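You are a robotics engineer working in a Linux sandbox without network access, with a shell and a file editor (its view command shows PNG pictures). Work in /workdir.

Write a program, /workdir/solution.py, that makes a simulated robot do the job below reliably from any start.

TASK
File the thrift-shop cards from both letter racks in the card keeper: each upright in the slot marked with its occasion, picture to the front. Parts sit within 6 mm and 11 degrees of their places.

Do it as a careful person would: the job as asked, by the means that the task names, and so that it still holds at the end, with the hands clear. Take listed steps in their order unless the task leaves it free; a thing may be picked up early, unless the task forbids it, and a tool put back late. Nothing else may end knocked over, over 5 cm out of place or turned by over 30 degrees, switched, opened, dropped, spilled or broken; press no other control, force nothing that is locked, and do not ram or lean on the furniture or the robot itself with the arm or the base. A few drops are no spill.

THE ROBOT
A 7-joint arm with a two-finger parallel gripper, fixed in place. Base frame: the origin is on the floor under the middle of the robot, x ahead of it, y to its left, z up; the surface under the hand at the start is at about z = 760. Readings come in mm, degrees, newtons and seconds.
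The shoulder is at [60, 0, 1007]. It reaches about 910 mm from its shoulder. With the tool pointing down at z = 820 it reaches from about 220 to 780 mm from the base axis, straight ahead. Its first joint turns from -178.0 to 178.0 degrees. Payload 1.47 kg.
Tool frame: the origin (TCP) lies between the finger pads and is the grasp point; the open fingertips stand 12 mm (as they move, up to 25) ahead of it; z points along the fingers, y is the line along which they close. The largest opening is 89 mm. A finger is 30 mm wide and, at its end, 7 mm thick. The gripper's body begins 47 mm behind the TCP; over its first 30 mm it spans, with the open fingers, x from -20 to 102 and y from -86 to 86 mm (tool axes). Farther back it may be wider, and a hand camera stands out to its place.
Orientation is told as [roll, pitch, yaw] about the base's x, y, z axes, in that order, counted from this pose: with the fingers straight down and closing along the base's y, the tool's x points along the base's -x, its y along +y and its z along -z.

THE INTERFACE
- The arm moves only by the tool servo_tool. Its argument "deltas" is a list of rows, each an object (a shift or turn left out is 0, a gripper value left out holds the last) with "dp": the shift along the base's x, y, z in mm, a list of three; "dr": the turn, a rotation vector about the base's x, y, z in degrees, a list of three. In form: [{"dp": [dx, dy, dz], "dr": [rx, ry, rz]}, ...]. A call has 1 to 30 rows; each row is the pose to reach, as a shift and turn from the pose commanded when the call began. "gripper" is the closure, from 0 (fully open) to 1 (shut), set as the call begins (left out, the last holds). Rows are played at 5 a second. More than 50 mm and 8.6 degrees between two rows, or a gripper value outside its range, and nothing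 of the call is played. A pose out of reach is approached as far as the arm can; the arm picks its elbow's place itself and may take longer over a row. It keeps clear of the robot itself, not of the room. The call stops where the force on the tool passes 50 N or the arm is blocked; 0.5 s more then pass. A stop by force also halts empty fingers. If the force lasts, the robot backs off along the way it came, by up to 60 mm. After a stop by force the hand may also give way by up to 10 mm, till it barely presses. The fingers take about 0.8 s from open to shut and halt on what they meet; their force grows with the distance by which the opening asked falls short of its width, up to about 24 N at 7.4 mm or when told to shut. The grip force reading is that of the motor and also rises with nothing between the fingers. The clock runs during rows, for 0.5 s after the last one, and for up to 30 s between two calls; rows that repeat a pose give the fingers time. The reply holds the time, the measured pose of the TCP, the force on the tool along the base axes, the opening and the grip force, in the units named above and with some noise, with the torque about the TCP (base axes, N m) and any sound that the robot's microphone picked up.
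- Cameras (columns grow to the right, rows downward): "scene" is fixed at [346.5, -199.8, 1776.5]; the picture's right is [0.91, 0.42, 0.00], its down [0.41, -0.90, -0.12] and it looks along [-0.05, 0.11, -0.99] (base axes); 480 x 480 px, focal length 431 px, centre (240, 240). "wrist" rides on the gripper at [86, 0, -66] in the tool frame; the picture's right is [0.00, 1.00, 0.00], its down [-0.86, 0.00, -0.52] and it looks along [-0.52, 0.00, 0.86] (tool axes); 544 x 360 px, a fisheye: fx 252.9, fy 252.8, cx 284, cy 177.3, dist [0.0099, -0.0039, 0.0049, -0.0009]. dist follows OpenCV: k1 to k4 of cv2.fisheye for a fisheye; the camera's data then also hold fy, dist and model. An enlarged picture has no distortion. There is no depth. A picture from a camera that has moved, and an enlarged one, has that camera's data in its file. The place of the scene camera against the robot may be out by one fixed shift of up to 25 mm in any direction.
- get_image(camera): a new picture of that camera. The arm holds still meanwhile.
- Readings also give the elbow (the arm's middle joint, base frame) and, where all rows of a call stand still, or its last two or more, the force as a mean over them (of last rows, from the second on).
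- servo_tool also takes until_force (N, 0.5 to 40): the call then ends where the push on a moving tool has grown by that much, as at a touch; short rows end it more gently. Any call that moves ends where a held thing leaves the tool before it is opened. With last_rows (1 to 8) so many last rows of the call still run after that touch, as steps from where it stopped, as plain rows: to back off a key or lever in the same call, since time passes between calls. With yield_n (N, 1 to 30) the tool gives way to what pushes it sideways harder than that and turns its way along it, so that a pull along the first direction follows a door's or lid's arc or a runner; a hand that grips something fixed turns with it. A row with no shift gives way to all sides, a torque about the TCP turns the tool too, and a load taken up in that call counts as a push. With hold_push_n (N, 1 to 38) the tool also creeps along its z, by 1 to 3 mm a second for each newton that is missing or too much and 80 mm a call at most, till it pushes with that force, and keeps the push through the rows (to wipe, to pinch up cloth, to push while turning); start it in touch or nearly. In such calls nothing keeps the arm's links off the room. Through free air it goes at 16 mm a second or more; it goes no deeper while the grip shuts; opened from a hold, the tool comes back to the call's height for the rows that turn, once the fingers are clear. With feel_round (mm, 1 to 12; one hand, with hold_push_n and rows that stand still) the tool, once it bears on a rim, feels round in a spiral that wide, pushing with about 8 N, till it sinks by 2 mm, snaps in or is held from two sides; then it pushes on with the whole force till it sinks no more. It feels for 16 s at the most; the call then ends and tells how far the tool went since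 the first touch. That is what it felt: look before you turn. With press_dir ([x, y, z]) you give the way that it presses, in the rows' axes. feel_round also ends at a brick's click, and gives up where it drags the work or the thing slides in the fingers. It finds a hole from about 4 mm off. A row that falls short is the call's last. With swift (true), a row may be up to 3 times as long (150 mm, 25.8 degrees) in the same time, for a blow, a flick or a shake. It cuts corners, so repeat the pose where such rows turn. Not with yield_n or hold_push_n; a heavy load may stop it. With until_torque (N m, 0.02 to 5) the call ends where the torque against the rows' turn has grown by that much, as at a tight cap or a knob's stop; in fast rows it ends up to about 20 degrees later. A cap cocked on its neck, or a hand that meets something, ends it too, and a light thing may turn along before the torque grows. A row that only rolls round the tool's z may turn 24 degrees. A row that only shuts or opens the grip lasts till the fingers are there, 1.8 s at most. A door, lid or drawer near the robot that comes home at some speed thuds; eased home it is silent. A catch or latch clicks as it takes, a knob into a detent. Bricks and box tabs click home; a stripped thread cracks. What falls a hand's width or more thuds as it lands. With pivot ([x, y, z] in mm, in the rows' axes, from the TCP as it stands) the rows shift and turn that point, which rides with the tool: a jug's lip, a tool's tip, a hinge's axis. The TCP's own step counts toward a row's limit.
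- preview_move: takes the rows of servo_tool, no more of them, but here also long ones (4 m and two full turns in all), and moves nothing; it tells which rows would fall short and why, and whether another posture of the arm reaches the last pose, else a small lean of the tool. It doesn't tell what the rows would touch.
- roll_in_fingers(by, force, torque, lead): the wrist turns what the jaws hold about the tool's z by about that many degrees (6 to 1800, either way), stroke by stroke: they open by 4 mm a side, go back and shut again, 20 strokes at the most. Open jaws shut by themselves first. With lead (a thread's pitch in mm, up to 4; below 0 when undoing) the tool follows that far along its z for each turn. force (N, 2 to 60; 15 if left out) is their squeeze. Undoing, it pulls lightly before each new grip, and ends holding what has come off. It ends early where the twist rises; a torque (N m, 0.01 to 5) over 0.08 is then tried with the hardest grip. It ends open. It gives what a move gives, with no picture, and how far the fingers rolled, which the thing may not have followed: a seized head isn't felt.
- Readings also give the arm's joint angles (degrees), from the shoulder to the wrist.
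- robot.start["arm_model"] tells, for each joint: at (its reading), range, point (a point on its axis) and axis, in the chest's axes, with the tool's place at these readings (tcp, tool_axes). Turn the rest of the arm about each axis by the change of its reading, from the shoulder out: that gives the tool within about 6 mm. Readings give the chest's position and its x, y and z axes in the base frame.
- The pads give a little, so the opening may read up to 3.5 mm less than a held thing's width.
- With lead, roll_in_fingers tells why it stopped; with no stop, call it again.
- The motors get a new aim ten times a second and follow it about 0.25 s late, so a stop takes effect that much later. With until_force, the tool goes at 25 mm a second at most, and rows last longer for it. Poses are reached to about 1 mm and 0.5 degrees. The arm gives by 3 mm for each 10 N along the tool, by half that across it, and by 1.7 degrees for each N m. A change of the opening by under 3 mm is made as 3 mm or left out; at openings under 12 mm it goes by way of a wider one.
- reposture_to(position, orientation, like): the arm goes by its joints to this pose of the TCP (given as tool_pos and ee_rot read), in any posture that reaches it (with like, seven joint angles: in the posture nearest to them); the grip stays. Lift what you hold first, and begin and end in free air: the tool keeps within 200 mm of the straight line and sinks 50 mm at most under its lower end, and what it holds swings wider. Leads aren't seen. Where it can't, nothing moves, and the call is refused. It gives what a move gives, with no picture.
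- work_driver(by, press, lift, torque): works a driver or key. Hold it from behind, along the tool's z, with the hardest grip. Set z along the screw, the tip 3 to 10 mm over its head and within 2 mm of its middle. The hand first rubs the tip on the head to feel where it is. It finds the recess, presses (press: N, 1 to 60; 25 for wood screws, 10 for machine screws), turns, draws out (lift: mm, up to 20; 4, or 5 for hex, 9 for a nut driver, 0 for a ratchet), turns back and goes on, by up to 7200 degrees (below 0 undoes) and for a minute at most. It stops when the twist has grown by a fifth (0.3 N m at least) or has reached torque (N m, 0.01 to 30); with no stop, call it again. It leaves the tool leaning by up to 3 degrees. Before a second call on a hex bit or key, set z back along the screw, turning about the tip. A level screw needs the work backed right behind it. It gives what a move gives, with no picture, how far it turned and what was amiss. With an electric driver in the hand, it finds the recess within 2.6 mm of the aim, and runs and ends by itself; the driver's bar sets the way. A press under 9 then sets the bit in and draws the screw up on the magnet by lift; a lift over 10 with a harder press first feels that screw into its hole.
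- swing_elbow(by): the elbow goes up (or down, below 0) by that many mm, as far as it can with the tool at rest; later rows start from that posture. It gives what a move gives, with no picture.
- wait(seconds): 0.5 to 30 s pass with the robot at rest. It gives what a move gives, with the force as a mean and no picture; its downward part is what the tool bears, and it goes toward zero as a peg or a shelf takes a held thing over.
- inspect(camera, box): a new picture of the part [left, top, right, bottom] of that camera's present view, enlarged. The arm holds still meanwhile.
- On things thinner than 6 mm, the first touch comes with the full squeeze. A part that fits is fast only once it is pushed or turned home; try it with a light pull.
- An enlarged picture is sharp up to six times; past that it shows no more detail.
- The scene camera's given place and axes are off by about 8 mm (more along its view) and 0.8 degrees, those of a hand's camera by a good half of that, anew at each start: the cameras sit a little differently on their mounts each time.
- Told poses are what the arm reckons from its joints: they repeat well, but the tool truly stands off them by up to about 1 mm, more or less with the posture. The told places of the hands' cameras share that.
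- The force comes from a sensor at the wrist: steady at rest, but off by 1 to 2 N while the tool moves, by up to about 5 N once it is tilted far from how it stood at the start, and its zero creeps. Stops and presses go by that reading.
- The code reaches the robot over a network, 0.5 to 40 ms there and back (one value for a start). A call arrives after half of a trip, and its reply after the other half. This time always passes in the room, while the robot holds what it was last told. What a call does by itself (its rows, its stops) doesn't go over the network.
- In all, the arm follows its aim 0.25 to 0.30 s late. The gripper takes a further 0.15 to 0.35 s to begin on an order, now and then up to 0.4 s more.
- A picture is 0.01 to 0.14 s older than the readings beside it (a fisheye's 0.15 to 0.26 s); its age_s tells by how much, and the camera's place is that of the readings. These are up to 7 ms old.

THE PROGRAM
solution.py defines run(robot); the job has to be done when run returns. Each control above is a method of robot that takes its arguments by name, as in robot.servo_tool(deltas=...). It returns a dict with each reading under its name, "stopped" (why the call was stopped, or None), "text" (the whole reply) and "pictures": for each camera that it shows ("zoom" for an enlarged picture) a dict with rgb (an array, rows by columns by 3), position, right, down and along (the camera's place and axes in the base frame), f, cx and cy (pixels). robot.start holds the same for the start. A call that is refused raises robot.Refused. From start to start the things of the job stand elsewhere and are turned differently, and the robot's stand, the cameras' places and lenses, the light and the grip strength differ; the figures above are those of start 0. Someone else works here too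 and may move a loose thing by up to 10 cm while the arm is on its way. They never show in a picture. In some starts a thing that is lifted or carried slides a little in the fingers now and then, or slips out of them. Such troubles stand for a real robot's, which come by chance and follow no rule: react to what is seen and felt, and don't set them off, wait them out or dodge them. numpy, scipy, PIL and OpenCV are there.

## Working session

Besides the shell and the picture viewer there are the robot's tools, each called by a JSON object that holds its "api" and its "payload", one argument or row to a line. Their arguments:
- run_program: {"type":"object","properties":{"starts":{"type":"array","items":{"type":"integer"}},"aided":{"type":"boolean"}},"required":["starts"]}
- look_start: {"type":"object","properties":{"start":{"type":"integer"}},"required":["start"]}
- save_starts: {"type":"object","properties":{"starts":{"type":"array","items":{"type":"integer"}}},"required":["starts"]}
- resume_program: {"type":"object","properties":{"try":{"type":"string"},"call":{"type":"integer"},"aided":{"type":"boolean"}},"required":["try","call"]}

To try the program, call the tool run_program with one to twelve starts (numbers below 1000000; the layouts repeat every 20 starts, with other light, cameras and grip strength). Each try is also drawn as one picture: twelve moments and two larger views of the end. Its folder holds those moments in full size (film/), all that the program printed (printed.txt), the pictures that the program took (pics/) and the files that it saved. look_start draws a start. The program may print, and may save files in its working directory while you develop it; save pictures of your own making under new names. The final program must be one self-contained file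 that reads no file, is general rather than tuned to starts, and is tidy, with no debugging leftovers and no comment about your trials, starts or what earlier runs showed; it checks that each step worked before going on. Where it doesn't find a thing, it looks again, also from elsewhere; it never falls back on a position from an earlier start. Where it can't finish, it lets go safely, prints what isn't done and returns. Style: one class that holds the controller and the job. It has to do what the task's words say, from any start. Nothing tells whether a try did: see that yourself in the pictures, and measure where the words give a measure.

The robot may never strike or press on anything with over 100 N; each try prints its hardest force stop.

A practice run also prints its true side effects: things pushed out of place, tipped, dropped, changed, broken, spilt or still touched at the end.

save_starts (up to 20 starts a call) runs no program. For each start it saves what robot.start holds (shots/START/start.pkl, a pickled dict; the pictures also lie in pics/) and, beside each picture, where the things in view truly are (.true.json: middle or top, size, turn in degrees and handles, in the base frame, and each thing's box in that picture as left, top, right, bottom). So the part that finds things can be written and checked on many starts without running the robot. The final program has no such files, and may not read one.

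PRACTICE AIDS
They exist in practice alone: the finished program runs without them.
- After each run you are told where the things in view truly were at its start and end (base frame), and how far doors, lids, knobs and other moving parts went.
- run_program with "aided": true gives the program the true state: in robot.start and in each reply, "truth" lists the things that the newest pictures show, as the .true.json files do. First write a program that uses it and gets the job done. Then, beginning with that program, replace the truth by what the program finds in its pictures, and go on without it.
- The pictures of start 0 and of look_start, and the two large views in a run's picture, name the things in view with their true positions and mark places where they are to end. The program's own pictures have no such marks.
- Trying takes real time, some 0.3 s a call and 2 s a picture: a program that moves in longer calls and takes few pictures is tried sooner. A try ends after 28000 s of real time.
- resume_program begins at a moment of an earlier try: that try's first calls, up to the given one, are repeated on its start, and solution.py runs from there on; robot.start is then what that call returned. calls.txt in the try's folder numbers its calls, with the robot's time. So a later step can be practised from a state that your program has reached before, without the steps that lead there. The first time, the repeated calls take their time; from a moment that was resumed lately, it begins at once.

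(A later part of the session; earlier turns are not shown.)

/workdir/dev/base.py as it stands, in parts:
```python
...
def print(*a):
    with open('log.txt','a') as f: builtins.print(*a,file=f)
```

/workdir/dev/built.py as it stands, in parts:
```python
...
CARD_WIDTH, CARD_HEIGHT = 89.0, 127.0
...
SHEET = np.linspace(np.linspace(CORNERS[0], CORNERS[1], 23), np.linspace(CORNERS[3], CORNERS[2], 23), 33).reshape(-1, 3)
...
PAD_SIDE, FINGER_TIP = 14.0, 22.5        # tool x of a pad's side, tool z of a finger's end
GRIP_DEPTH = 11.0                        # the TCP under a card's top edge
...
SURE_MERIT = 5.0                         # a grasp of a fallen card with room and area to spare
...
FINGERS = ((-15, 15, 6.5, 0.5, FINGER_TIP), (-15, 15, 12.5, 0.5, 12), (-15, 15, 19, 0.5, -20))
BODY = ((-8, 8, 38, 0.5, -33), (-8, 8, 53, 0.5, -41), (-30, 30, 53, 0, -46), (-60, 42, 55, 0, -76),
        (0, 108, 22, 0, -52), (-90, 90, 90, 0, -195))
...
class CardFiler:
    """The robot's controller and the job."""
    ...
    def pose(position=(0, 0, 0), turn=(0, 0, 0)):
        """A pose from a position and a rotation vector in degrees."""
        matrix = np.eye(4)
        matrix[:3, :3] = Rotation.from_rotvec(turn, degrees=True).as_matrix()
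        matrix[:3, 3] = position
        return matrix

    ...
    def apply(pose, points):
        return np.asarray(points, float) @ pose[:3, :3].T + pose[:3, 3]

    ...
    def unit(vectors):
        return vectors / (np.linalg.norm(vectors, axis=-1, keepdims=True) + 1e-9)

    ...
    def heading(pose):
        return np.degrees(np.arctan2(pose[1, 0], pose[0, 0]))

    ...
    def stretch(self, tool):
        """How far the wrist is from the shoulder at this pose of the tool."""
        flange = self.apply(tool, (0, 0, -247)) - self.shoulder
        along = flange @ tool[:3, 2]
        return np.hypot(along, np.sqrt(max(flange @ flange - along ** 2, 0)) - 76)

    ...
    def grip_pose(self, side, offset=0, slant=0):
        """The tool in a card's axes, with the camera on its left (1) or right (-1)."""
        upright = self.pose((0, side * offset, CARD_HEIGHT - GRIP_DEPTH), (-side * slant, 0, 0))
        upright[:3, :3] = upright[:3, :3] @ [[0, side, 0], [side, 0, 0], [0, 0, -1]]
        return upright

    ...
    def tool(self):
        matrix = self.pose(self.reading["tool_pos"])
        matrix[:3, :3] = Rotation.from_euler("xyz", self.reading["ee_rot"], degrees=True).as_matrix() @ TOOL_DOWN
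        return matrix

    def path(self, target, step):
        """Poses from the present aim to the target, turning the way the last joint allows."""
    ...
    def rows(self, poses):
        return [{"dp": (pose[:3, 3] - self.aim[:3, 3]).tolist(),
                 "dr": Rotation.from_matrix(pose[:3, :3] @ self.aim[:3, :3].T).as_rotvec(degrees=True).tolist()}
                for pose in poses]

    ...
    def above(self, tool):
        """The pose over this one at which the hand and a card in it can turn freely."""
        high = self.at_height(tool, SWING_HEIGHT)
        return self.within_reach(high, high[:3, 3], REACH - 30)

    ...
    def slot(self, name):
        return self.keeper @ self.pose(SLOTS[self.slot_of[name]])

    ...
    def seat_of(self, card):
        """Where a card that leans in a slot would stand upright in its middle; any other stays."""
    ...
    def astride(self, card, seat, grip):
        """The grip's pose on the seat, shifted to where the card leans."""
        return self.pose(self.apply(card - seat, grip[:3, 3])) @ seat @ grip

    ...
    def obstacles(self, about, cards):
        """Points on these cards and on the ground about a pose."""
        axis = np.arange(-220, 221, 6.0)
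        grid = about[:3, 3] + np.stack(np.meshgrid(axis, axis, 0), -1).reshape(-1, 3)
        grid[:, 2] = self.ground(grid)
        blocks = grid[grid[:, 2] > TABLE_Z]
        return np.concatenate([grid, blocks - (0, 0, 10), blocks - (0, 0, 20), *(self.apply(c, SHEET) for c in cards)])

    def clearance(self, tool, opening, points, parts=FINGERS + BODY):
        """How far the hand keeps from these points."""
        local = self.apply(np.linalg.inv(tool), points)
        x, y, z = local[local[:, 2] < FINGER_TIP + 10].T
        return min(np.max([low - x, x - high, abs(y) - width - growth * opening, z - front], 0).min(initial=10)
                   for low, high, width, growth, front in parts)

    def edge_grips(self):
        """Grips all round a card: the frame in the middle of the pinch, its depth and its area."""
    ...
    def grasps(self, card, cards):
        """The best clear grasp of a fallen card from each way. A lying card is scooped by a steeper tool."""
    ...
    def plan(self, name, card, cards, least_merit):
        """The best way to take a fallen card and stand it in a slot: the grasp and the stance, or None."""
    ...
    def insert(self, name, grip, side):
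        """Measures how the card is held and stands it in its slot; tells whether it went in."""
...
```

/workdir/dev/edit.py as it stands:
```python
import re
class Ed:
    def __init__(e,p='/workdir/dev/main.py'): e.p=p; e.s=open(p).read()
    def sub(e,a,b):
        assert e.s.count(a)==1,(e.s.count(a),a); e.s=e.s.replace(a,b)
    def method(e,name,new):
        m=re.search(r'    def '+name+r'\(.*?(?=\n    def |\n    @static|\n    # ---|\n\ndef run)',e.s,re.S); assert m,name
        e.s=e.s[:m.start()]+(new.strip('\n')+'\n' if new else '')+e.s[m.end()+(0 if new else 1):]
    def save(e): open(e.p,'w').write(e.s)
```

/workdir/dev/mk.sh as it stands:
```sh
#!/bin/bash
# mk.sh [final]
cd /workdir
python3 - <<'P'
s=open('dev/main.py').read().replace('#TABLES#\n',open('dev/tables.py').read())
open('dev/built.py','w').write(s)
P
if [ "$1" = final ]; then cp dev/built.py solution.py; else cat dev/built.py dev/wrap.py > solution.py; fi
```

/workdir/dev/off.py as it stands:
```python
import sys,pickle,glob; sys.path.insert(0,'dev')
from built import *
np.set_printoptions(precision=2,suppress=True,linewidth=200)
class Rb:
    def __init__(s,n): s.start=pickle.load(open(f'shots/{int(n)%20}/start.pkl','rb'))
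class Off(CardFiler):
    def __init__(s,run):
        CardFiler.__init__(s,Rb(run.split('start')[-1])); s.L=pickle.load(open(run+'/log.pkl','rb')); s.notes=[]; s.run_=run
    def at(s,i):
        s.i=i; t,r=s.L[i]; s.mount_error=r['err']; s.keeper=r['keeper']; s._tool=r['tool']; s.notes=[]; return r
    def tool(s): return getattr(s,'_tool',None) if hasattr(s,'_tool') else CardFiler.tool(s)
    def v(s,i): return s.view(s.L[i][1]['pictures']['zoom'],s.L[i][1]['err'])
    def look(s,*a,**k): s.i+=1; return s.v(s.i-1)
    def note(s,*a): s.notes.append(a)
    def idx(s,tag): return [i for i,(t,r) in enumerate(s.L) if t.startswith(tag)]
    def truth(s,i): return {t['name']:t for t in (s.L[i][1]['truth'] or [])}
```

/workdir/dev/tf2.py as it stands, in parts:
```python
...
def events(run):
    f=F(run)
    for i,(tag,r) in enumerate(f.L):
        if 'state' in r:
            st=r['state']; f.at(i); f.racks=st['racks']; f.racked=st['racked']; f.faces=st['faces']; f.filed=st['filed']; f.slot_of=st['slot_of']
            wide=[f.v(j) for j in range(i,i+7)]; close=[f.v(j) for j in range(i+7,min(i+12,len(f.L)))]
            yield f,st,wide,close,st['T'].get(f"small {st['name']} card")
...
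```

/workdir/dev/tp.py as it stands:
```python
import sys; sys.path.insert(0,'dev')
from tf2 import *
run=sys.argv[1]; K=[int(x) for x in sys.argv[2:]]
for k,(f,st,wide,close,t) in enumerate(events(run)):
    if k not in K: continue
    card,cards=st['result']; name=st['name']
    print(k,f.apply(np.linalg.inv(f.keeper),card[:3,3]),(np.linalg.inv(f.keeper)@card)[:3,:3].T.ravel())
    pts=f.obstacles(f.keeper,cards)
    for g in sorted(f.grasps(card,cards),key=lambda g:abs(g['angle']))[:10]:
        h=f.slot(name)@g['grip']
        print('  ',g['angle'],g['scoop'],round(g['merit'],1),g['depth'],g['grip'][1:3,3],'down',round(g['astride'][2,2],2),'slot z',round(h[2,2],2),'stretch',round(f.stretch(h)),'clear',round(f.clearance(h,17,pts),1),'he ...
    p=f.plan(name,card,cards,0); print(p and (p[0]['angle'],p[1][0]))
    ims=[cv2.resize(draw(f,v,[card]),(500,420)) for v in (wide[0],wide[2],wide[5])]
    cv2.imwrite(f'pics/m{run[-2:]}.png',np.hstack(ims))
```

View /workdir/pics/m.png

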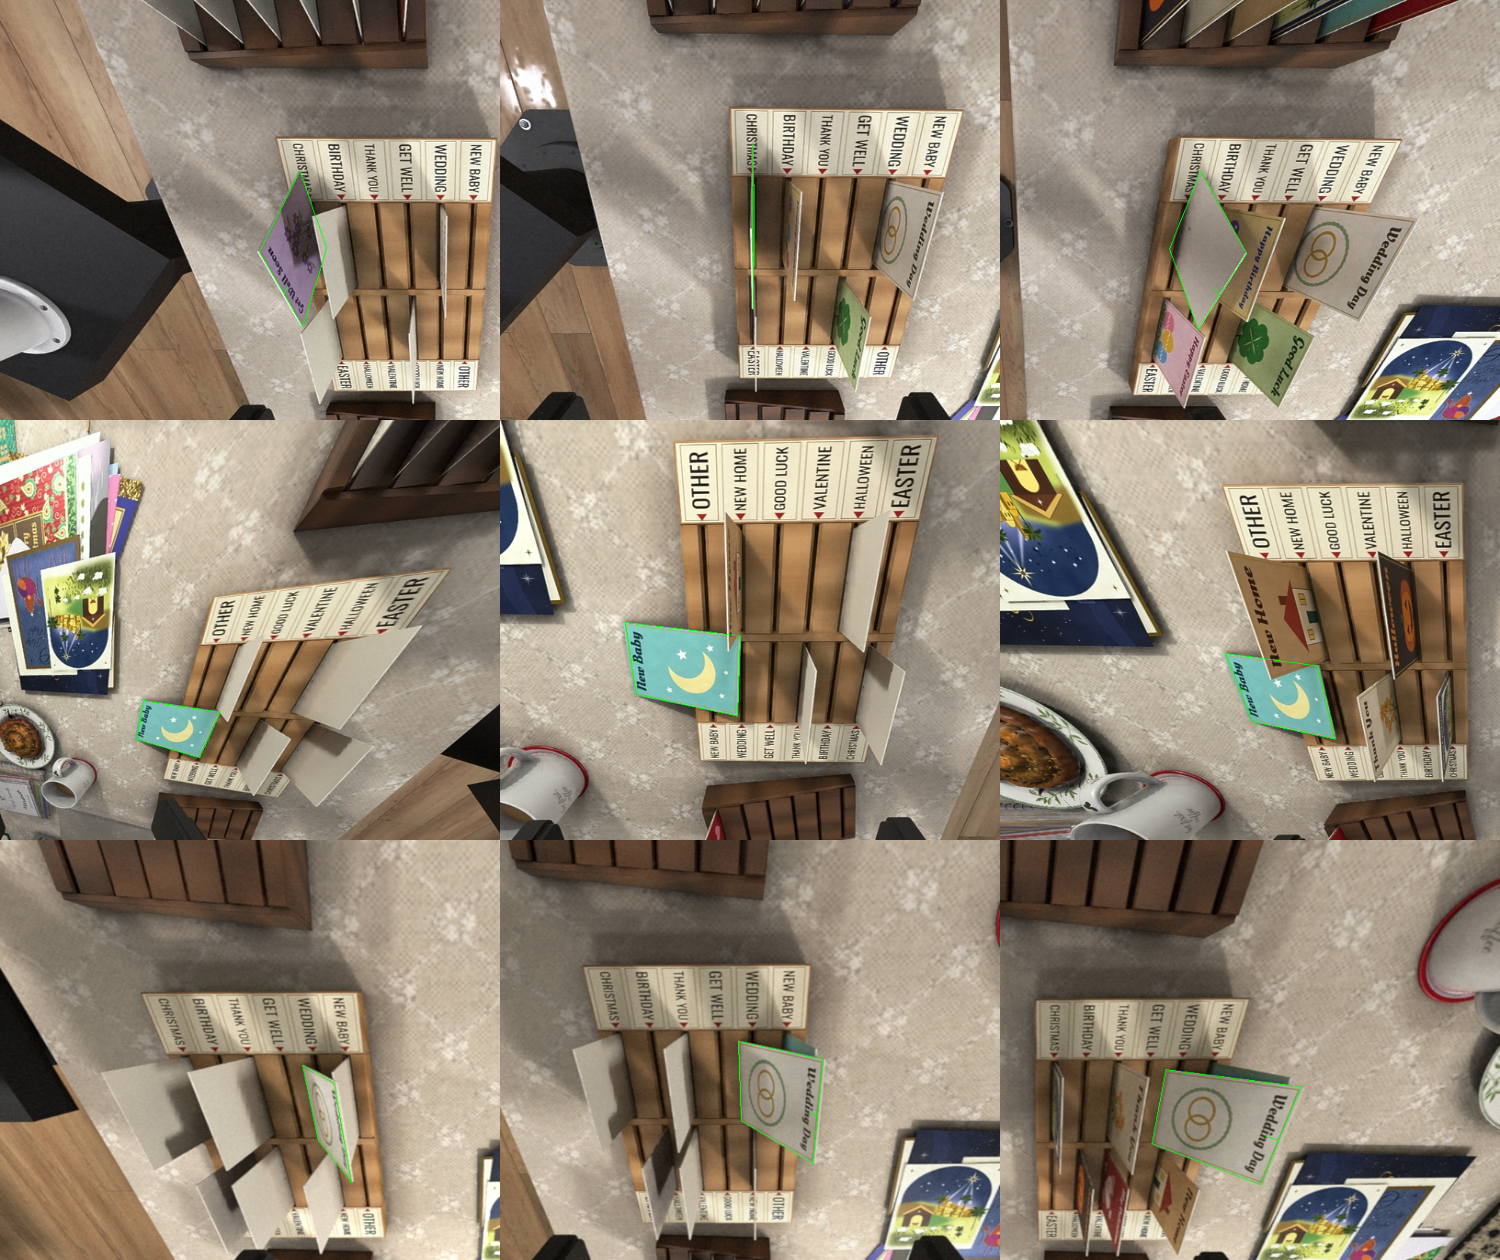

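```bash
cd /workdir && awk '$2>462 && $2<530' runs/019_start47/calls.txt | grep -n preview | head -30 | tr '\n' ';'; cat > dev/tq.py <<'E'
import sys; sys.path.insert(0,'dev')
from tf2 import *
for k,(f,st,wide,close,t) in enumerate(events('runs/019_start47')):
    if k!=2: continue
    card,cards=st['result']; name=st['name']
    G=sorted(f.grasps(card,cards),key=lambda g:abs(g['angle']))[:4]
    P=[[(f.slot(name)@g['grip']).tolist()] for g in G]+[[(g['astride']@f.pose((0,0,-45))).tolist(),g['astride'].tolist()] for g in G]
    s=open('dev/built.py').read()+f'''
def run(robot):
    f=CardFiler.__new__(CardFiler); f.robot=robot; f.reading=robot.wait(seconds=0.5); f.aim=f.tool(); f.shoulder=np.array({f.shoulder.tolist()}); f.keeper=np.array({f.keeper.tolist()})
    print(f.reading['joint angles'])
    for poses in {P}:
        poses=np.array(poses)
        way = f.path(f.above(poses[0]), 40)[::-3][::-1]
        print(len(way),round(f.heading(poses[0])),robot.preview_move(deltas=f.rows([*way, *poses]))['text'][:600])
'''
    open('solution.py','w').write(s)
E
python3 dev/tq.py
```

```text
27:308 497.8 s preview_move;28:309 497.8 s preview_move;29:310 497.8 s preview_move;30:311 497.9 s preview_move;31:312 497.9 s preview_move;32:313 497.9 s preview_move;33:314 497.9 s preview_move;34:315 498.0 s preview_move;35:316 498.0 s preview_move;36:317 498.0 s preview_move;37:318 498.1 s preview_move;38:319 498.1 s preview_move;39:320 498.1 s preview_move;40:321 498.1 s preview_move;41:322 498.2 s preview_move;42:323 498.2 s preview_move;43:324 498.2 s preview_move;44:325 498.2 s preview_move;45:326 498.3 s preview_move;46:327 498.3 s preview_move;47:328 498.3 s preview_move;48:329 498.4 s preview_move;49:330 498.4 s preview_move;50:331 498.4 s preview_move;51:332 498.4 s preview_move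;
```

{"api": "resume_program", "payload": {
  "try": "019_start47",
  "call": 307,
  "aided": true
}}

```text
start 47: the program ran to its end; ended at 498 s after 9 calls; force stops 0; side effects: none; picture: runs/020_start47/film.png
truly, at the start (base frame, mm): small halloween card middle [89.0, 482.0, 829.0], turned -45.0 degrees; small thank-you card middle [110.0, 504.0, 835.0], turned -45.0 degrees; small new home card middle [132.0, 525.0, 841.0], turned -45.0 degrees; small christmas card middle [153.0, 546.0, 847.0], turned -45.0 degrees; small new baby card middle [174.0, 568.0, 853.0], turned -45.0 degrees; small valentine card middle [195.0, 589.0, 859.0], turned -45.0 degrees; small wedding card middle [485.0, 135.0, 829.0], turned -45.0 degrees; small good luck card middle [507.0, 156.0, 835.0], turned -45.0 degrees; small birthday card middle [528.0, 177.0, 841.0], turned -45.0 degrees; small easter card middle [549.0, 198.0, 847.0], turned -45.0 degrees; small get-well card middle [570.0, 219.0, 853.0], turned -45.0 degrees; short letter rack middle [524.0, 173.0, 786.0], turned -45.0 degrees; card keeper middle [368.0, 382.0, 776.0], turned -45.0 degrees
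truly, at the end (base frame, mm): small halloween card middle [89.0, 482.0, 829.0], turned -45.0 degrees; small thank-you card middle [110.0, 504.0, 835.0], turned -45.0 degrees; small new home card middle [132.0, 525.0, 841.0], turned -45.0 degrees; small christmas card middle [153.0, 546.0, 847.0], turned -45.0 degrees; small new baby card middle [174.0, 568.0, 853.0], turned -45.0 degrees; small valentine card middle [195.0, 589.0, 859.0], turned -45.0 degrees; small wedding card middle [363.0, 453.0, 831.0], turned -45.0 degrees; small good luck card middle [416.0, 357.0, 831.0], turned -45.0 degrees; small birthday card middle [300.0, 389.0, 831.0], turned -45.0 degrees; small easter card middle [353.0, 294.0, 831.0], turned -45.0 degrees; small get-well card middle [466.0, 394.0, 844.0], turned 136.0 degrees; card keeper middle [368.0, 382.0, 776.0], turned -45.0 degrees; short letter rack middle [524.0, 173.0, 786.0], turned -45.0 degrees; long letter rack middle [138.0, 532.0, 789.0], turned -45.0 degrees; front leaf of the bethlehem card middle [673.0, 476.0, 772.0], turned to -0.0 degrees (shut 0.0, open 180.0); bethlehem card middle [673.0, 476.0, 771.0], turned 46.0 degrees
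truly, parts that move: front leaf of the gold-bordered star card turns from 0 (shut) to 180 (open) degrees: -0 at the start, -0 to -0 on the way, -0 at the end; front leaf of the bethlehem card turns from 0 (shut) to 180 (open) degrees: -0 at the start, -0 to -0 on the way, -0 at the end; front leaf of the navy silent night card turns from 0 (shut) to 180 (open) degrees: -0 at the start, -0 to -0 on the way, -0 at the end; journal cover turns from 0 (shut) to 192 (open) degrees: -0 at the start, -0 to -0 on the way, -0 at the end; front leaf of the blue best-wishes card turns from 0 (shut) to 180 (open) degrees: -0 at the start, -0 to -0 on the way, -0 at the end; front leaf of the birthday card turns from 0 (shut) to 180 (open) degrees: -0 at the start, -0 to -0 on the way, -0 at the end; front leaf of the misty landscape card turns from 0 (shut) to 180 (open) degrees: -0 at the start, -0 to -0 on the way, -0 at the end; front leaf of the blue holy night card turns from 0 (shut) to 180 (open) degrees: 0.1 at the start, 0.1 to 0.1 on the way, 0.1 at the end
[12.7, -12.5, 25.8, 125.1, 5.8, 66.2, -99.2]
2 135 every row is in reach
8 -45 every row is in reach
2 135 every row is in reach
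9 -45 every row is in reach
9 -45 would fall short: row 9, 10, 11 (row 9: joint 7 at its end (1 is at the shoulder); short by 6.0 mm and 68.0 degrees; another posture of the arm reaches the last pose)
2 135 every row is in reach
8 -45 would fall short: row 8, 9, 10 (row 8: joint 7 at its end (1 is at the shoulder); short by 5.0 mm and 60.0 degrees; another posture of the arm reaches the last pose)
2 135 every row is in reach
```

```bash
cd /workdir && cat > dev/e21.py <<'E'
import sys; sys.path.insert(0,'dev')
from edit import Ed
e=Ed()
e.method('rows','''
    def rows(self, poses):
        """Poses as shifts and turns from the present aim; a turn may grow past half a round."""
        rows, turn = [], np.zeros(3)
        for pose in poses:
            short = Rotation.from_matrix(pose[:3, :3] @ self.aim[:3, :3].T).as_rotvec(degrees=True)
            turn = min((short, short - 360 * self.unit(short)), key=lambda way: np.linalg.norm(way - turn))
            rows.append({"dp": (pose[:3, 3] - self.aim[:3, 3]).tolist(), "dr": turn.tolist()})
        return rows
''')
e.sub("(11, 16, 24, 33)","(8, 11, 16, 24, 33)")
e.sub('''    def grasps(self, card, cards):
''','''    def grasps(self, card, cards, play):
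''')
e.sub("if astride[2, 2] > -0.6 or","if astride[2, 2] > -0.5 or")
e.sub("opening = 10 + depth","opening = play + depth")
e.sub('''    def plan(self, name, card, cards, least_merit):''','''    def plan(self, name, card, cards, least_merit=SURE_MERIT, play=10):''')
e.sub("self.grasps(card, cards) if","self.grasps(card, cards, play) if")
e.sub("plan = self.plan(name, card, cards, SURE_MERIT)","plan = self.plan(name, card, cards)")
e.sub("plan = plan or self.plan(name, card, cards, 0)","plan = plan or self.plan(name, card, cards, least_merit=-3, play=6)")
e.sub("self.plan(name, self.pose(shift) @ card, cards, SURE_MERIT)","self.plan(name, self.pose(shift) @ card, cards)")
e.save()
E
python3 dev/e21.py; bash dev/mk.sh; sed -i 's/f.grasps(card,cards)/f.grasps(card,cards,6)/; s/f.plan(name,card,cards,0)/f.plan(name,card,cards) or f.plan(name,card,cards,-3,6)/' dev/tp.py;  python3 dev/tp.py runs/019_start52 0; python3 dev/tp.py runs/019_start54 1
```

```text
0 [46.65 38.23 21.62] [-0.42 -0.02 -0.91  0.04  1.   -0.03  0.91 -0.05 -0.42]
None
1 [32.55 45.81 -1.  ] [ 0.89  0.   -0.45 -0.01  1.   -0.01  0.45  0.01  0.89]
   0 0 6.7 8 [-30.  141.5] down -0.89 slot z -1.0 stretch 430 clear 10.0 head 90 90
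   0 0 6.5 8 [-30.  141.5] down -0.89 slot z -1.0 stretch 430 clear 10.0 head -90 -90
(0, 0)
```

```bash
cd /workdir && cat > dev/tr.py <<'E'
import sys; sys.path.insert(0,'dev')
from tf2 import *
run=sys.argv[1]; K=[int(x) for x in sys.argv[2:]]
for k,(f,st,wide,close,t) in enumerate(events(run)):
    if k not in K: continue
    card,cards=st['result']; self=f; out=[]
    seat=f.seat_of(card); points, sheet = self.obstacles(card, cards), self.apply(card, SHEET)
    for (angle, frame, depth, area), side, scoop in itertools.product(self.edge_grips(), (1, -1), (0, 15, 30, 45)):
        hand = self.pose((0, 0, FINGER_TIP - depth / 2 + GRIP_DEPTH - CARD_HEIGHT)) @ self.grip_pose(side)
        astride = self.astride(card, seat, frame @ self.pose(turn=(0, np.sign(card[2, 0]) * scoop, 0)) @ hand)
        if astride[2, 2] > -0.5: continue
        o=6+depth*np.sin(np.radians(scoop))
        r=[self.clearance(astride,o,points,[p]) for p in FINGERS+BODY]
        out.append((min(r),angle,side,scoop,depth,round(self.stretch(astride)),round(astride[2,2],2),np.round(r,1),self.clearance(astride,o,sheet,BODY)))
    for o in sorted(out,key=lambda o:-o[0])[:10]: print(*o)
E
python3 dev/tr.py runs/019_start52 0
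```

```text
3.994460002870852 -90 -1 45 8 754 -0.62 [ 4.   6.3 10.  10.  10.   6.6 10.   4.5  4. ] 10.0
3.656324145146982 90 1 45 8 750 -0.67 [ 3.7  5.  10.  10.  10.   8.3 10.   5.  10. ] 10.0
3.2935943679517834 -90 -1 45 11 753 -0.62 [ 3.8  3.8 10.  10.   9.5  4.  10.   4.3  3.3] 10.0
2.888358320705379 90 1 45 11 749 -0.67 [ 2.9  5.  10.  10.  10.   8.2 10.   5.9 10. ] 10.0
2.838804856461138 75 1 45 11 791 -0.59 [ 4.   4.9 10.  10.   8.3  7.7 10.   2.8 10. ] 10.0
2.5567212370548305 75 1 45 11 800 -0.59 [ 2.6  2.6 10.  10.   6.7  5.3  5.3  4.3 10. ] 10.0
2.427613277742239 75 1 45 16 788 -0.59 [ 2.6  4.6 10.  10.   8.3  7.3 10.   2.4 10. ] 10.0
2.2606847991980885 105 1 45 11 700 -0.74 [ 3.6  5.8  7.6  6.   2.3  8.7  4.2 10.  10. ] 10.0
1.7851075786893489 90 1 45 8 741 -0.67 [ 1.8  2.5 10.  10.   8.7  8.3 10.   7.6 10. ] 10.0
1.6975310737564655 -90 -1 45 8 763 -0.62 [ 1.7  3.6 10.  10.   7.9  6.1 10.   2.7 10. ] 10.0
```

```bash
cd /workdir
bash dev/mk.sh
```

```text
(no output)
```

{"api": "run_program", "payload": {
  "starts": [3,24,29,35,6,8,43,54],
  "aided": true
}}

```text
start 3: the program ran to its end; ended at 662 s after 445 calls; force stops 0; side effects: none; picture: runs/021_start3/film.png
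truly, at the start (base frame, mm): small halloween card middle [353.0, 269.0, 829.0], turned -77.0 degrees; small thank-you card middle [383.0, 276.0, 835.0], turned -77.0 degrees; small new home card middle [412.0, 283.0, 841.0], turned -77.0 degrees; small christmas card middle [441.0, 290.0, 847.0], turned -77.0 degrees; small new baby card middle [470.0, 296.0, 853.0], turned -77.0 degrees; small valentine card middle [500.0, 303.0, 859.0], turned -77.0 degrees; small wedding card middle [355.0, -256.0, 829.0], turned -97.0 degrees; small good luck card middle [385.0, -260.0, 835.0], turned -97.0 degrees; small birthday card middle [415.0, -263.0, 841.0], turned -97.0 degrees; small easter card middle [444.0, -267.0, 847.0], turned -97.0 degrees; small get-well card middle [474.0, -271.0, 853.0], turned -97.0 degrees; long letter rack middle [421.0, 285.0, 789.0], turned -77.0 degrees; card keeper middle [480.0, 10.0, 776.0], turned -90.0 degrees
truly, at the end (base frame, mm): small halloween card middle [437.0, -42.0, 831.0], turned -90.0 degrees; small thank-you card middle [467.0, 64.0, 831.0], turned -90.0 degrees; small new home card middle [527.0, -41.0, 831.0], turned -90.0 degrees; small christmas card middle [403.0, 64.0, 831.0], turned -90.0 degrees; small new baby card middle [557.0, 63.0, 831.0], turned -90.0 degrees; small valentine card middle [467.0, -42.0, 831.0], turned -90.0 degrees; small wedding card middle [527.0, 63.0, 831.0], turned -90.0 degrees; small good luck card middle [496.0, -42.0, 831.0], turned -90.0 degrees; small birthday card middle [433.0, 61.0, 831.0], turned -90.0 degrees; small easter card middle [407.0, -42.0, 831.0], turned -90.0 degrees; small get-well card middle [497.0, 63.0, 831.0], turned -90.0 degrees; card keeper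 middle [480.0, 10.0, 776.0], turned -90.0 degrees; short letter rack middle [409.0, -263.0, 786.0], turned -97.0 degrees; front leaf of the bethlehem card middle [762.0, -139.0, 772.0], turned to -0.0 degrees (shut 0.0, open 180.0); front leaf of the gold-bordered star card middle [785.0, -82.0, 768.0], turned to -0.0 degrees (shut 0.0, open 180.0); long letter rack middle [421.0, 285.0, 789.0], turned -77.0 degrees
truly, parts that move: front leaf of the bethlehem card turns from 0 (shut) to 180 (open) degrees: -0 at the start, -0 to -0 on the way, -0 at the end; front leaf of the gold-bordered star card turns from 0 (shut) to 180 (open) degrees: -0 at the start, -0 to -0 on the way, -0 at the end; front leaf of the navy silent night card turns from 0 (shut) to 180 (open) degrees: -0 at the start, -0 to -0 on the way, -0 at the end; journal cover turns from 0 (shut) to 192 (open) degrees: -0 at the start, -0 to -0 on the way, -0 at the end; front leaf of the blue best-wishes card turns from 0 (shut) to 180 (open) degrees: -0 at the start, -0 to -0 on the way, -0 at the end; third journal page turns from 0 (shut) to 178 (open) degrees: -0 at the start, -0 to -0 on the way, -0 at the end
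All cards are filed.

start 24: the program ran to its end; ended at 986 s after 605 calls; force stops 0; side effects: none; picture: runs/021_start24/film.png
truly, at the start (base frame, mm): small halloween card middle [356.0, 308.0, 829.0], turned -87.0 degrees; small thank-you card middle [386.0, 309.0, 835.0], turned -87.0 degrees; small new home card middle [416.0, 311.0, 841.0], turned -87.0 degrees; small christmas card middle [446.0, 312.0, 847.0], turned -87.0 degrees; small new baby card middle [476.0, 314.0, 853.0], turned -87.0 degrees; small valentine card middle [506.0, 315.0, 859.0], turned -87.0 degrees; small wedding card middle [376.0, -209.0, 829.0], turned -85.0 degrees; small good luck card middle [406.0, -206.0, 835.0], turned -85.0 degrees; small birthday card middle [436.0, -203.0, 841.0], turned -85.0 degrees; small easter card middle [466.0, -201.0, 847.0], turned -85.0 degrees; small get-well card middle [496.0, -198.0, 853.0], turned -85.0 degrees; short letter rack middle [430.0, -204.0, 786.0], turned -85.0 degrees; journal cover middle [632.0, -385.0, 799.0], turned to -0.0 degrees (shut 0.0, open 192.0); brown junk journal middle [638.0, -392.0, 779.0], turned -102.0 degrees
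truly, at the end (base frame, mm): small halloween card middle [437.0, 8.0, 831.0], turned -90.0 degrees; small thank-you card middle [468.0, 112.0, 831.0], turned -90.0 degrees; small new home card middle [528.0, 8.0, 831.0], turned -90.0 degrees; small christmas card middle [407.0, 114.0, 831.0], turned -90.0 degrees; small new baby card middle [559.0, 112.0, 831.0], turned -90.0 degrees; small valentine card middle [468.0, 8.0, 831.0], turned -90.0 degrees; small wedding card middle [527.0, 112.0, 831.0], turned -90.0 degrees; small good luck card middle [490.0, 8.0, 831.0], turned -90.0 degrees; small birthday card middle [437.0, 112.0, 831.0], turned -90.0 degrees; small easter card middle [407.0, 8.0, 831.0], turned -90.0 degrees; small get-well card middle [497.0, 113.0, 831.0], turned -90.0 degrees; card keeper middle [480.0, 60.0, 776.0], turned -90.0 degrees; short letter rack middle [431.0, -204.0, 786.0], turned -85.0 degrees; front leaf of the bethlehem card middle [762.0, -89.0, 772.0], turned to -0.0 degrees (shut 0.0, open 180.0); long letter rack middle [427.0, 311.0, 789.0], turned -87.0 degrees; front leaf of the gold-bordered star card middle [785.0, -32.0, 768.0], turned to -0.0 degrees (shut 0.0, open 180.0)
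truly, parts that move: journal cover turns from 0 (shut) to 192 (open) degrees: -0 at the start, -0 to -0 on the way, -0 at the end; front leaf of the gold-bordered star card turns from 0 (shut) to 180 (open) degrees: -0 at the start, -0 to -0 on the way, -0 at the end; front leaf of the bethlehem card turns from 0 (shut) to 180 (open) degrees: -0 at the start, -0 to -0 on the way, -0 at the end; front leaf of the navy silent night card turns from 0 (shut) to 180 (open) degrees: -0 at the start, -0 to -0 on the way, -0 at the end; front leaf of the blue best-wishes card turns from 0 (shut) to 180 (open) degrees: -0 at the start, -0 to -0 on the way, -0 at the end; front leaf of the blue holy night card turns from 0 (shut) to 180 (open) degrees: 0.1 at the start, 0.1 to 0.1 on the way, 0.1 at the end; flap of the cream envelope turns from 0 (shut) to 180 (open) degrees: 0.3 at the start, 0.3 to 0.3 on the way, 0.3 at the end; flap of the lilac envelope turns from 0 (shut) to 180 (open) degrees: -0 at the start, -0 to -0 on the way, -0 at the end
All cards are filed.

start 29: the program ran to its end; ended at 1515 s after 951 calls; force stops 0; side effects: none; picture: runs/021_start29/film.png
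truly, at the start (base frame, mm): small halloween card middle [368.0, 314.0, 829.0], turned -62.0 degrees; small thank-you card middle [394.0, 328.0, 835.0], turned -62.0 degrees; small new home card middle [421.0, 342.0, 841.0], turned -62.0 degrees; small christmas card middle [447.0, 357.0, 847.0], turned -62.0 degrees; small new baby card middle [474.0, 371.0, 853.0], turned -62.0 degrees; small valentine card middle [500.0, 385.0, 859.0], turned -62.0 degrees; small wedding card middle [363.0, -207.0, 829.0], turned -82.0 degrees; small good luck card middle [393.0, -203.0, 835.0], turned -82.0 degrees; small birthday card middle [423.0, -199.0, 841.0], turned -82.0 degrees; small easter card middle [452.0, -195.0, 847.0], turned -82.0 degrees; small get-well card middle [482.0, -191.0, 853.0], turned -82.0 degrees; long letter rack middle [429.0, 347.0, 789.0], turned -62.0 degrees; card keeper middle [480.0, 60.0, 776.0], turned -90.0 degrees
truly, at the end (base frame, mm): small halloween card middle [436.0, 7.0, 831.0], turned -90.0 degrees; small thank-you card middle [466.0, 112.0, 831.0], turned -90.0 degrees; small new home card middle [527.0, 8.0, 831.0], turned -90.0 degrees; small christmas card middle [407.0, 113.0, 831.0], turned -90.0 degrees; small new baby card middle [556.0, 112.0, 831.0], turned -90.0 degrees; small valentine card middle [466.0, 7.0, 831.0], turned -90.0 degrees; small wedding card middle [527.0, 113.0, 831.0], turned -90.0 degrees; small good luck card middle [497.0, 6.0, 831.0], turned -90.0 degrees; small birthday card middle [437.0, 112.0, 831.0], turned -90.0 degrees; small easter card middle [438.0, 112.0, 831.0], turned -90.0 degrees; small get-well card middle [370.0, -173.0, 853.0], turned -78.0 degrees; card keeper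 middle [480.0, 60.0, 776.0], turned -90.0 degrees; short letter rack middle [320.0, -188.0, 786.0], turned -78.0 degrees; front leaf of the bethlehem card middle [762.0, -89.0, 772.0], turned to -0.0 degrees (shut 0.0, open 180.0); front leaf of the gold-bordered star card middle [785.0, -32.0, 768.0], turned to -0.0 degrees (shut 0.0, open 180.0); front leaf of the navy silent night card middle [803.0, -33.0, 769.0], turned to -0.0 degrees (shut 0.0, open 180.0)
truly, parts that move: front leaf of the bethlehem card turns from 0 (shut) to 180 (open) degrees: -0 at the start, -0 to -0 on the way, -0 at the end; front leaf of the gold-bordered star card turns from 0 (shut) to 180 (open) degrees: -0 at the start, -0 to -0 on the way, -0 at the end; front leaf of the navy silent night card turns from 0 (shut) to 180 (open) degrees: -0 at the start, -0 to -0 on the way, -0 at the end; journal cover turns from 0 (shut) to 192 (open) degrees: -0 at the start, -0 to -0 on the way, -0 at the end; front leaf of the blue best-wishes card turns from 0 (shut) to 180 (open) degrees: -0 at the start, -0 to -0 on the way, -0 at the end; flap of the cream envelope turns from 0 (shut) to 180 (open) degrees: 0.3 at the start, 0.3 to 0.3 on the way, 0.3 at the end; front leaf of the blue holy night card turns from 0 (shut) to 180 (open) degrees: 0.1 at the start, 0.1 to 0.1 on the way, 0.1 at the end; front leaf of the birthday card turns from 0 (shut) to 180 (open) degrees: -0 at the start, -0 to -0 on the way, -0 at the end
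Not filed: get-well, easter

start 35: the program ran to its end; ended at 748 s after 500 calls; force stops 0; side effects: none; picture: runs/021_start35/film.png
truly, at the start (base frame, mm): small halloween card middle [303.0, 268.0, 829.0], turned -74.0 degrees; small thank-you card middle [332.0, 276.0, 835.0], turned -74.0 degrees; small new home card middle [361.0, 285.0, 841.0], turned -74.0 degrees; small christmas card middle [390.0, 293.0, 847.0], turned -74.0 degrees; small new baby card middle [419.0, 301.0, 853.0], turned -74.0 degrees; small valentine card middle [447.0, 309.0, 859.0], turned -74.0 degrees; small wedding card middle [365.0, -250.0, 829.0], turned -87.0 degrees; small good luck card middle [395.0, -248.0, 835.0], turned -87.0 degrees; small birthday card middle [425.0, -247.0, 841.0], turned -87.0 degrees; small easter card middle [455.0, -245.0, 847.0], turned -87.0 degrees; small get-well card middle [485.0, -244.0, 853.0], turned -87.0 degrees; long letter rack middle [370.0, 287.0, 789.0], turned -74.0 degrees; card keeper middle [430.0, 10.0, 776.0], turned -90.0 degrees
truly, at the end (base frame, mm): small halloween card middle [380.0, -43.0, 831.0], turned -90.0 degrees; small thank-you card middle [417.0, 62.0, 831.0], turned -90.0 degrees; small new home card middle [477.0, -43.0, 831.0], turned -90.0 degrees; small christmas card middle [357.0, 62.0, 831.0], turned -90.0 degrees; small new baby card middle [507.0, 62.0, 831.0], turned -90.0 degrees; small valentine card middle [413.0, -41.0, 831.0], turned -90.0 degrees; small wedding card middle [478.0, 62.0, 831.0], turned -90.0 degrees; small good luck card middle [447.0, -43.0, 831.0], turned -90.0 degrees; small birthday card middle [387.0, 62.0, 831.0], turned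 -90.0 degrees; small easter card middle [357.0, -43.0, 831.0], turned -90.0 degrees; small get-well card middle [447.0, 63.0, 831.0], turned -90.0 degrees; card keeper middle [430.0, 10.0, 776.0], turned -90.0 degrees; short letter rack middle [419.0, -247.0, 786.0], turned -87.0 degrees; front leaf of the bethlehem card middle [712.0, -139.0, 772.0], turned to -0.0 degrees (shut 0.0, open 180.0); front leaf of the gold-bordered star card middle [735.0, -82.0, 768.0], turned to -0.0 degrees (shut 0.0, open 180.0); front leaf of the navy silent night card middle [753.0, -83.0, 769.0], turned to -0.0 degrees (shut 0.0, open 180.0)
truly, parts that move: front leaf of the bethlehem card turns from 0 (shut) to 180 (open) degrees: -0 at the start, -0 to -0 on the way, -0 at the end; front leaf of the gold-bordered star card turns from 0 (shut) to 180 (open) degrees: -0 at the start, -0 to -0 on the way, -0 at the end; front leaf of the navy silent night card turns from 0 (shut) to 180 (open) degrees: -0 at the start, -0 to -0 on the way, -0 at the end; journal cover turns from 0 (shut) to 192 (open) degrees: -0 at the start, -0 to -0 on the way, -0 at the end; front leaf of the blue best-wishes card turns from 0 (shut) to 180 (open) degrees: -0 at the start, -0 to -0 on the way, -0 at the end; front leaf of the blue holy night card turns from 0 (shut) to 180 (open) degrees: 0.1 at the start, 0.1 to 0.1 on the way, 0.1 at the end
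All cards are filed.

start 6: the program ran to its end; ended at 652 s after 434 calls; force stops 0; side effects: none; picture: runs/021_start6/film.png
truly, at the start (base frame, mm): small halloween card middle [406.0, 187.0, 829.0], turned -98.0 degrees; small thank-you card middle [436.0, 182.0, 835.0], turned -98.0 degrees; small new home card middle [466.0, 178.0, 841.0], turned -98.0 degrees; small christmas card middle [495.0, 174.0, 847.0], turned -98.0 degrees; small new baby card middle [525.0, 170.0, 853.0], turned -98.0 degrees; small valentine card middle [555.0, 165.0, 859.0], turned -98.0 degrees; small wedding card middle [371.0, -364.0, 829.0], turned -90.0 degrees; small good luck card middle [401.0, -364.0, 835.0], turned -90.0 degrees; small birthday card middle [431.0, -364.0, 841.0], turned -90.0 degrees; small easter card middle [461.0, -364.0, 847.0], turned -90.0 degrees; small get-well card middle [491.0, -363.0, 853.0], turned -90.0 degrees; card keeper middle [480.0, -90.0, 776.0], turned -90.0 degrees; short letter rack middle [425.0, -364.0, 786.0], turned -90.0 degrees; front leaf of the bethlehem card middle [762.0, -239.0, 772.0], turned to -0.0 degrees (shut 0.0, open 180.0); long letter rack middle [475.0, 177.0, 789.0], turned -98.0 degrees; front leaf of the gold-bordered star card middle [785.0, -182.0, 768.0], turned to -0.0 degrees (shut 0.0, open 180.0)
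truly, at the end (base frame, mm): small halloween card middle [437.0, -144.0, 831.0], turned -90.0 degrees; small thank-you card middle [467.0, -38.0, 831.0], turned -90.0 degrees; small new home card middle [527.0, -143.0, 831.0], turned -90.0 degrees; small christmas card middle [407.0, -38.0, 831.0], turned -90.0 degrees; small new baby card middle [557.0, -38.0, 831.0], turned -90.0 degrees; small valentine card middle [467.0, -144.0, 831.0], turned -90.0 degrees; small wedding card middle [527.0, -38.0, 831.0], turned -90.0 degrees; small good luck card middle [496.0, -142.0, 831.0], turned -90.0 degrees; small birthday card middle [437.0, -38.0, 831.0], turned -90.0 degrees; small easter card middle [407.0, -143.0, 831.0], turned -90.0 degrees; small get-well card middle [497.0, -38.0, 831.0], turned -90.0 degrees; card keeper middle [480.0, -90.0, 776.0], turned -90.0 degrees; long letter rack middle [475.0, 177.0, 789.0], turned -98.0 degrees; white coffee mug middle [772.0, 95.0, 820.0], turned -83.0 degrees; short letter rack middle [424.0, -364.0, 786.0], turned -90.0 degrees; red coaster middle [775.0, 114.0, 762.0], turned -90.0 degrees
truly, parts that move: front leaf of the bethlehem card turns from 0 (shut) to 180 (open) degrees: -0 at the start, -0 to -0 on the way, -0 at the end; front leaf of the gold-bordered star card turns from 0 (shut) to 180 (open) degrees: -0 at the start, -0 to -0 on the way, -0 at the end; front leaf of the navy silent night card turns from 0 (shut) to 180 (open) degrees: -0 at the start, -0 to -0 on the way, -0 at the end; journal cover turns from 0 (shut) to 192 (open) degrees: -0 at the start, -0 to -0 on the way, -0 at the end; front leaf of the blue best-wishes card turns from 0 (shut) to 180 (open) degrees: -0 at the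 start, -0 to -0 on the way, -0 at the end; third journal page turns from 0 (shut) to 178 (open) degrees: -0 at the start, -0 to -0 on the way, -0 at the end
All cards are filed.

start 8: the program ran to its end; ended at 635 s after 404 calls; force stops 0; side effects: none; picture: runs/021_start8/film.png
truly, at the start (base frame, mm): small halloween card middle [361.0, 280.0, 829.0], turned -100.0 degrees; small thank-you card middle [390.0, 275.0, 835.0], turned -100.0 degrees; small new home card middle [420.0, 270.0, 841.0], turned -100.0 degrees; small christmas card middle [449.0, 265.0, 847.0], turned -100.0 degrees; small new baby card middle [479.0, 259.0, 853.0], turned -100.0 degrees; small valentine card middle [508.0, 254.0, 859.0], turned -100.0 degrees; small wedding card middle [399.0, -259.0, 829.0], turned -88.0 degrees; small good luck card middle [429.0, -258.0, 835.0], turned -88.0 degrees; small birthday card middle [459.0, -257.0, 841.0], turned -88.0 degrees; small easter card middle [489.0, -256.0, 847.0], turned -88.0 degrees; small get-well card middle [519.0, -255.0, 853.0], turned -88.0 degrees; long letter rack middle [429.0, 268.0, 789.0], turned -100.0 degrees; clear plastic bag middle [701.0, 466.0, 762.0]; card keeper middle [480.0, 10.0, 776.0], turned -90.0 degrees; pink journaling card middle [562.0, 645.0, 760.0], turned -93.0 degrees
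truly, at the end (base frame, mm): small halloween card middle [437.0, -44.0, 831.0], turned -90.0 degrees; small thank-you card middle [467.0, 62.0, 831.0], turned -90.0 degrees; small new home card middle [527.0, -43.0, 831.0], turned -90.0 degrees; small christmas card middle [407.0, 61.0, 831.0], turned -90.0 degrees; small new baby card middle [557.0, 62.0, 831.0], turned -90.0 degrees; small valentine card middle [468.0, -44.0, 831.0], turned -90.0 degrees; small wedding card middle [527.0, 63.0, 831.0], turned -90.0 degrees; small good luck card middle [497.0, -43.0, 831.0], turned -90.0 degrees; small birthday card middle [437.0, 62.0, 831.0], turned -90.0 degrees; small easter card middle [407.0, -43.0, 831.0], turned -90.0 degrees; small get-well card middle [497.0, 62.0, 831.0], turned -90.0 degrees; card keeper middle [480.0, 10.0, 776.0], turned -90.0 degrees; short letter rack middle [454.0, -257.0, 786.0], turned -88.0 degrees; front leaf of the bethlehem card middle [762.0, -139.0, 772.0], turned to -0.0 degrees (shut 0.0, open 180.0); bethlehem card middle [762.0, -139.0, 771.0], turned 1.0 degrees; long letter rack middle [429.0, 268.0, 789.0], turned -100.0 degrees
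truly, parts that move: front leaf of the bethlehem card turns from 0 (shut) to 180 (open) degrees: -0 at the start, -0 to -0 on the way, -0 at the end; front leaf of the gold-bordered star card turns from 0 (shut) to 180 (open) degrees: -0 at the start, -0 to -0 on the way, -0 at the end; flap of the kraft envelope turns from 0 (shut) to 180 (open) degrees: -0 at the start, -0 to -0 on the way, -0 at the end; journal cover turns from 0 (shut) to 192 (open) degrees: -0 at the start, -0 to -0 on the way, -0 at the end; front leaf of the blue best-wishes card turns from 0 (shut) to 180 (open) degrees: -0 at the start, -0 to -0 on the way, -0 at the end; third journal page turns from 0 (shut) to 178 (open) degrees: -0 at the start, -0 to -0 on the way, -0 at the end
All cards are filed.

start 43: the program ran to its end; ended at 750 s after 476 calls; force stops 0; side effects: none; picture: runs/021_start43/film.png
truly, at the start (base frame, mm): small halloween card middle [353.0, 269.0, 829.0], turned -77.0 degrees; small thank-you card middle [383.0, 276.0, 835.0], turned -77.0 degrees; small new home card middle [412.0, 283.0, 841.0], turned -77.0 degrees; small christmas card middle [441.0, 290.0, 847.0], turned -77.0 degrees; small new baby card middle [470.0, 296.0, 853.0], turned -77.0 degrees; small valentine card middle [500.0, 303.0, 859.0], turned -77.0 degrees; small wedding card middle [355.0, -256.0, 829.0], turned -97.0 degrees; small good luck card middle [385.0, -260.0, 835.0], turned -97.0 degrees; small birthday card middle [415.0, -263.0, 841.0], turned -97.0 degrees; small easter card middle [444.0, -267.0, 847.0], turned -97.0 degrees; small get-well card middle [474.0, -271.0, 853.0], turned -97.0 degrees; short letter rack middle [409.0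, -263.0, 786.0], turned -97.0 degrees; card keeper middle [480.0, 10.0, 776.0], turned -90.0 degrees; journal cover middle [632.0, -435.0, 799.0], turned to -0.0 degrees (shut 0.0, open 192.0); brown junk journal middle [638.0, -442.0, 779.0], turned -102.0 degrees; front leaf of the bethlehem card middle [762.0, -139.0, 772.0], turned to -0.0 degrees (shut 0.0, open 180.0)
truly, at the end (base frame, mm): small halloween card middle [438.0, -43.0, 831.0], turned -90.0 degrees; small thank-you card middle [460.0, 62.0, 831.0], turned -90.0 degrees; small new home card middle [527.0, -42.0, 831.0], turned -90.0 degrees; small christmas card middle [407.0, 63.0, 831.0], turned -90.0 degrees; small new baby card middle [557.0, 63.0, 831.0], turned -90.0 degrees; small valentine card middle [460.0, -43.0, 831.0], turned -90.0 degrees; small wedding card middle [527.0, 62.0, 831.0], turned -90.0 degrees; small good luck card middle [493.0, -42.0, 831.0], turned -90.0 degrees; small birthday card middle [437.0, 63.0, 831.0], turned -90.0 degrees; small easter card middle [407.0, -42.0, 831.0], turned -90.0 degrees; small get-well card middle [493.0, 62.0, 831.0], turned -90.0 degrees; card keeper middle [480.0, 10.0, 776.0], turned -90.0 degrees; short letter rack middle [409.0, -263.0, 786.0], turned -97.0 degrees; front leaf of the bethlehem card middle [762.0, -139.0, 772.0], turned to -0.0 degrees (shut 0.0, open 180.0); front leaf of the gold-bordered star card middle [785.0, -82.0, 768.0], turned to -0.0 degrees (shut 0.0, open 180.0); front leaf of the navy silent night card middle [803.0, -83.0, 769.0], turned to -0.0 degrees (shut 0.0, open 180.0)
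truly, parts that move: journal cover turns from 0 (shut) to 192 (open) degrees: -0 at the start, -0 to -0 on the way, -0 at the end; front leaf of the bethlehem card turns from 0 (shut) to 180 (open) degrees: -0 at the start, -0 to -0 on the way, -0 at the end; front leaf of the gold-bordered star card turns from 0 (shut) to 180 (open) degrees: -0 at the start, -0 to -0 on the way, -0 at the end; front leaf of the navy silent night card turns from 0 (shut) to 180 (open) degrees: -0 at the start, -0 to -0 on the way, -0 at the end; front leaf of the blue best-wishes card turns from 0 (shut) to 180 (open) degrees: -0 at the start, -0 to -0 on the way, -0 at the end; third journal page turns from 0 (shut) to 178 (open) degrees: -0 at the start, -0 to -0 on the way, -0 at the end
All cards are filed.

start 54: the program ran to its end; ended at 855 s after 565 calls; force stops 0; side effects: none; picture: runs/021_start54/film.png
truly, at the start (base frame, mm): small halloween card middle [380.0, 139.0, 829.0], turned -96.0 degrees; small thank-you card middle [410.0, 136.0, 835.0], turned -96.0 degrees; small new home card middle [440.0, 133.0, 841.0], turned -96.0 degrees; small christmas card middle [470.0, 130.0, 847.0], turned -96.0 degrees; small new baby card middle [499.0, 127.0, 853.0], turned -96.0 degrees; small valentine card middle [529.0, 124.0, 859.0], turned -96.0 degrees; small wedding card middle [415.0, -400.0, 829.0], turned -93.0 degrees; small good luck card middle [445.0, -402.0, 835.0], turned -93.0 degrees; small birthday card middle [475.0, -403.0, 841.0], turned -93.0 degrees; small easter card middle [505.0, -405.0, 847.0], turned -93.0 degrees; small get-well card middle [535.0, -406.0, 853.0], turned -93.0 degrees; short letter rack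 middle [469.0, -403.0, 786.0], turned -93.0 degrees; card keeper middle [480.0, -140.0, 776.0], turned -90.0 degrees; journal cover middle [632.0, -585.0, 799.0], turned to -0.0 degrees (shut 0.0, open 192.0); brown junk journal middle [638.0, -592.0, 779.0], turned -102.0 degrees
truly, at the end (base frame, mm): small halloween card middle [429.0, -192.0, 831.0], turned -90.0 degrees; small thank-you card middle [466.0, -87.0, 831.0], turned -90.0 degrees; small new home card middle [526.0, -192.0, 831.0], turned -90.0 degrees; small christmas card middle [408.0, -88.0, 831.0], turned -90.0 degrees; small new baby card middle [556.0, -85.0, 831.0], turned -90.0 degrees; small valentine card middle [466.0, -192.0, 831.0], turned -90.0 degrees; small wedding card middle [525.0, -88.0, 831.0], turned -90.0 degrees; small good luck card middle [496.0, -191.0, 831.0], turned -90.0 degrees; small birthday card middle [429.0, -88.0, 831.0], turned -90.0 degrees; small easter card middle [406.0, -192.0, 831.0], turned -90.0 degrees; small get-well card middle [496.0, -87.0, 831.0], turned -90.0 degrees; card keeper middle [479.0, -140.0, 776.0], turned -90.0 degrees; long letter rack middle [449.0, 132.0, 789.0], turned -96.0 degrees; white coffee mug middle [772.0, 45.0, 820.0], turned -83.0 degrees; short letter rack middle [468.0, -403.0, 786.0], turned -93.0 degrees; red coaster middle [775.0, 64.0, 762.0], turned -90.0 degrees
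truly, parts that move: journal cover turns from 0 (shut) to 192 (open) degrees: -0 at the start, -0 to -0 on the way, -0 at the end; front leaf of the gold-bordered star card turns from 0 (shut) to 180 (open) degrees: -0 at the start, -0 to -0 on the way, -0 at the end; front leaf of the bethlehem card turns from 0 (shut) to 180 (open) degrees: -0 at the start, -0 to -0 on the way, -0 at the end; front leaf of the navy silent night card turns from 0 (shut) to 180 (open) degrees: -0 at the start, -0 to -0 on the way, -0 at the end; front leaf of the blue best-wishes card turns from 0 (shut) to 180 (open) degrees: -0 at the start, -0 to -0 on the way, -0 at the end; flap of the kraft envelope turns from 0 (shut) to 180 (open) degrees: -0 at the start, -0 to -0 on the way, -0 at the end
All cards are filed.
```

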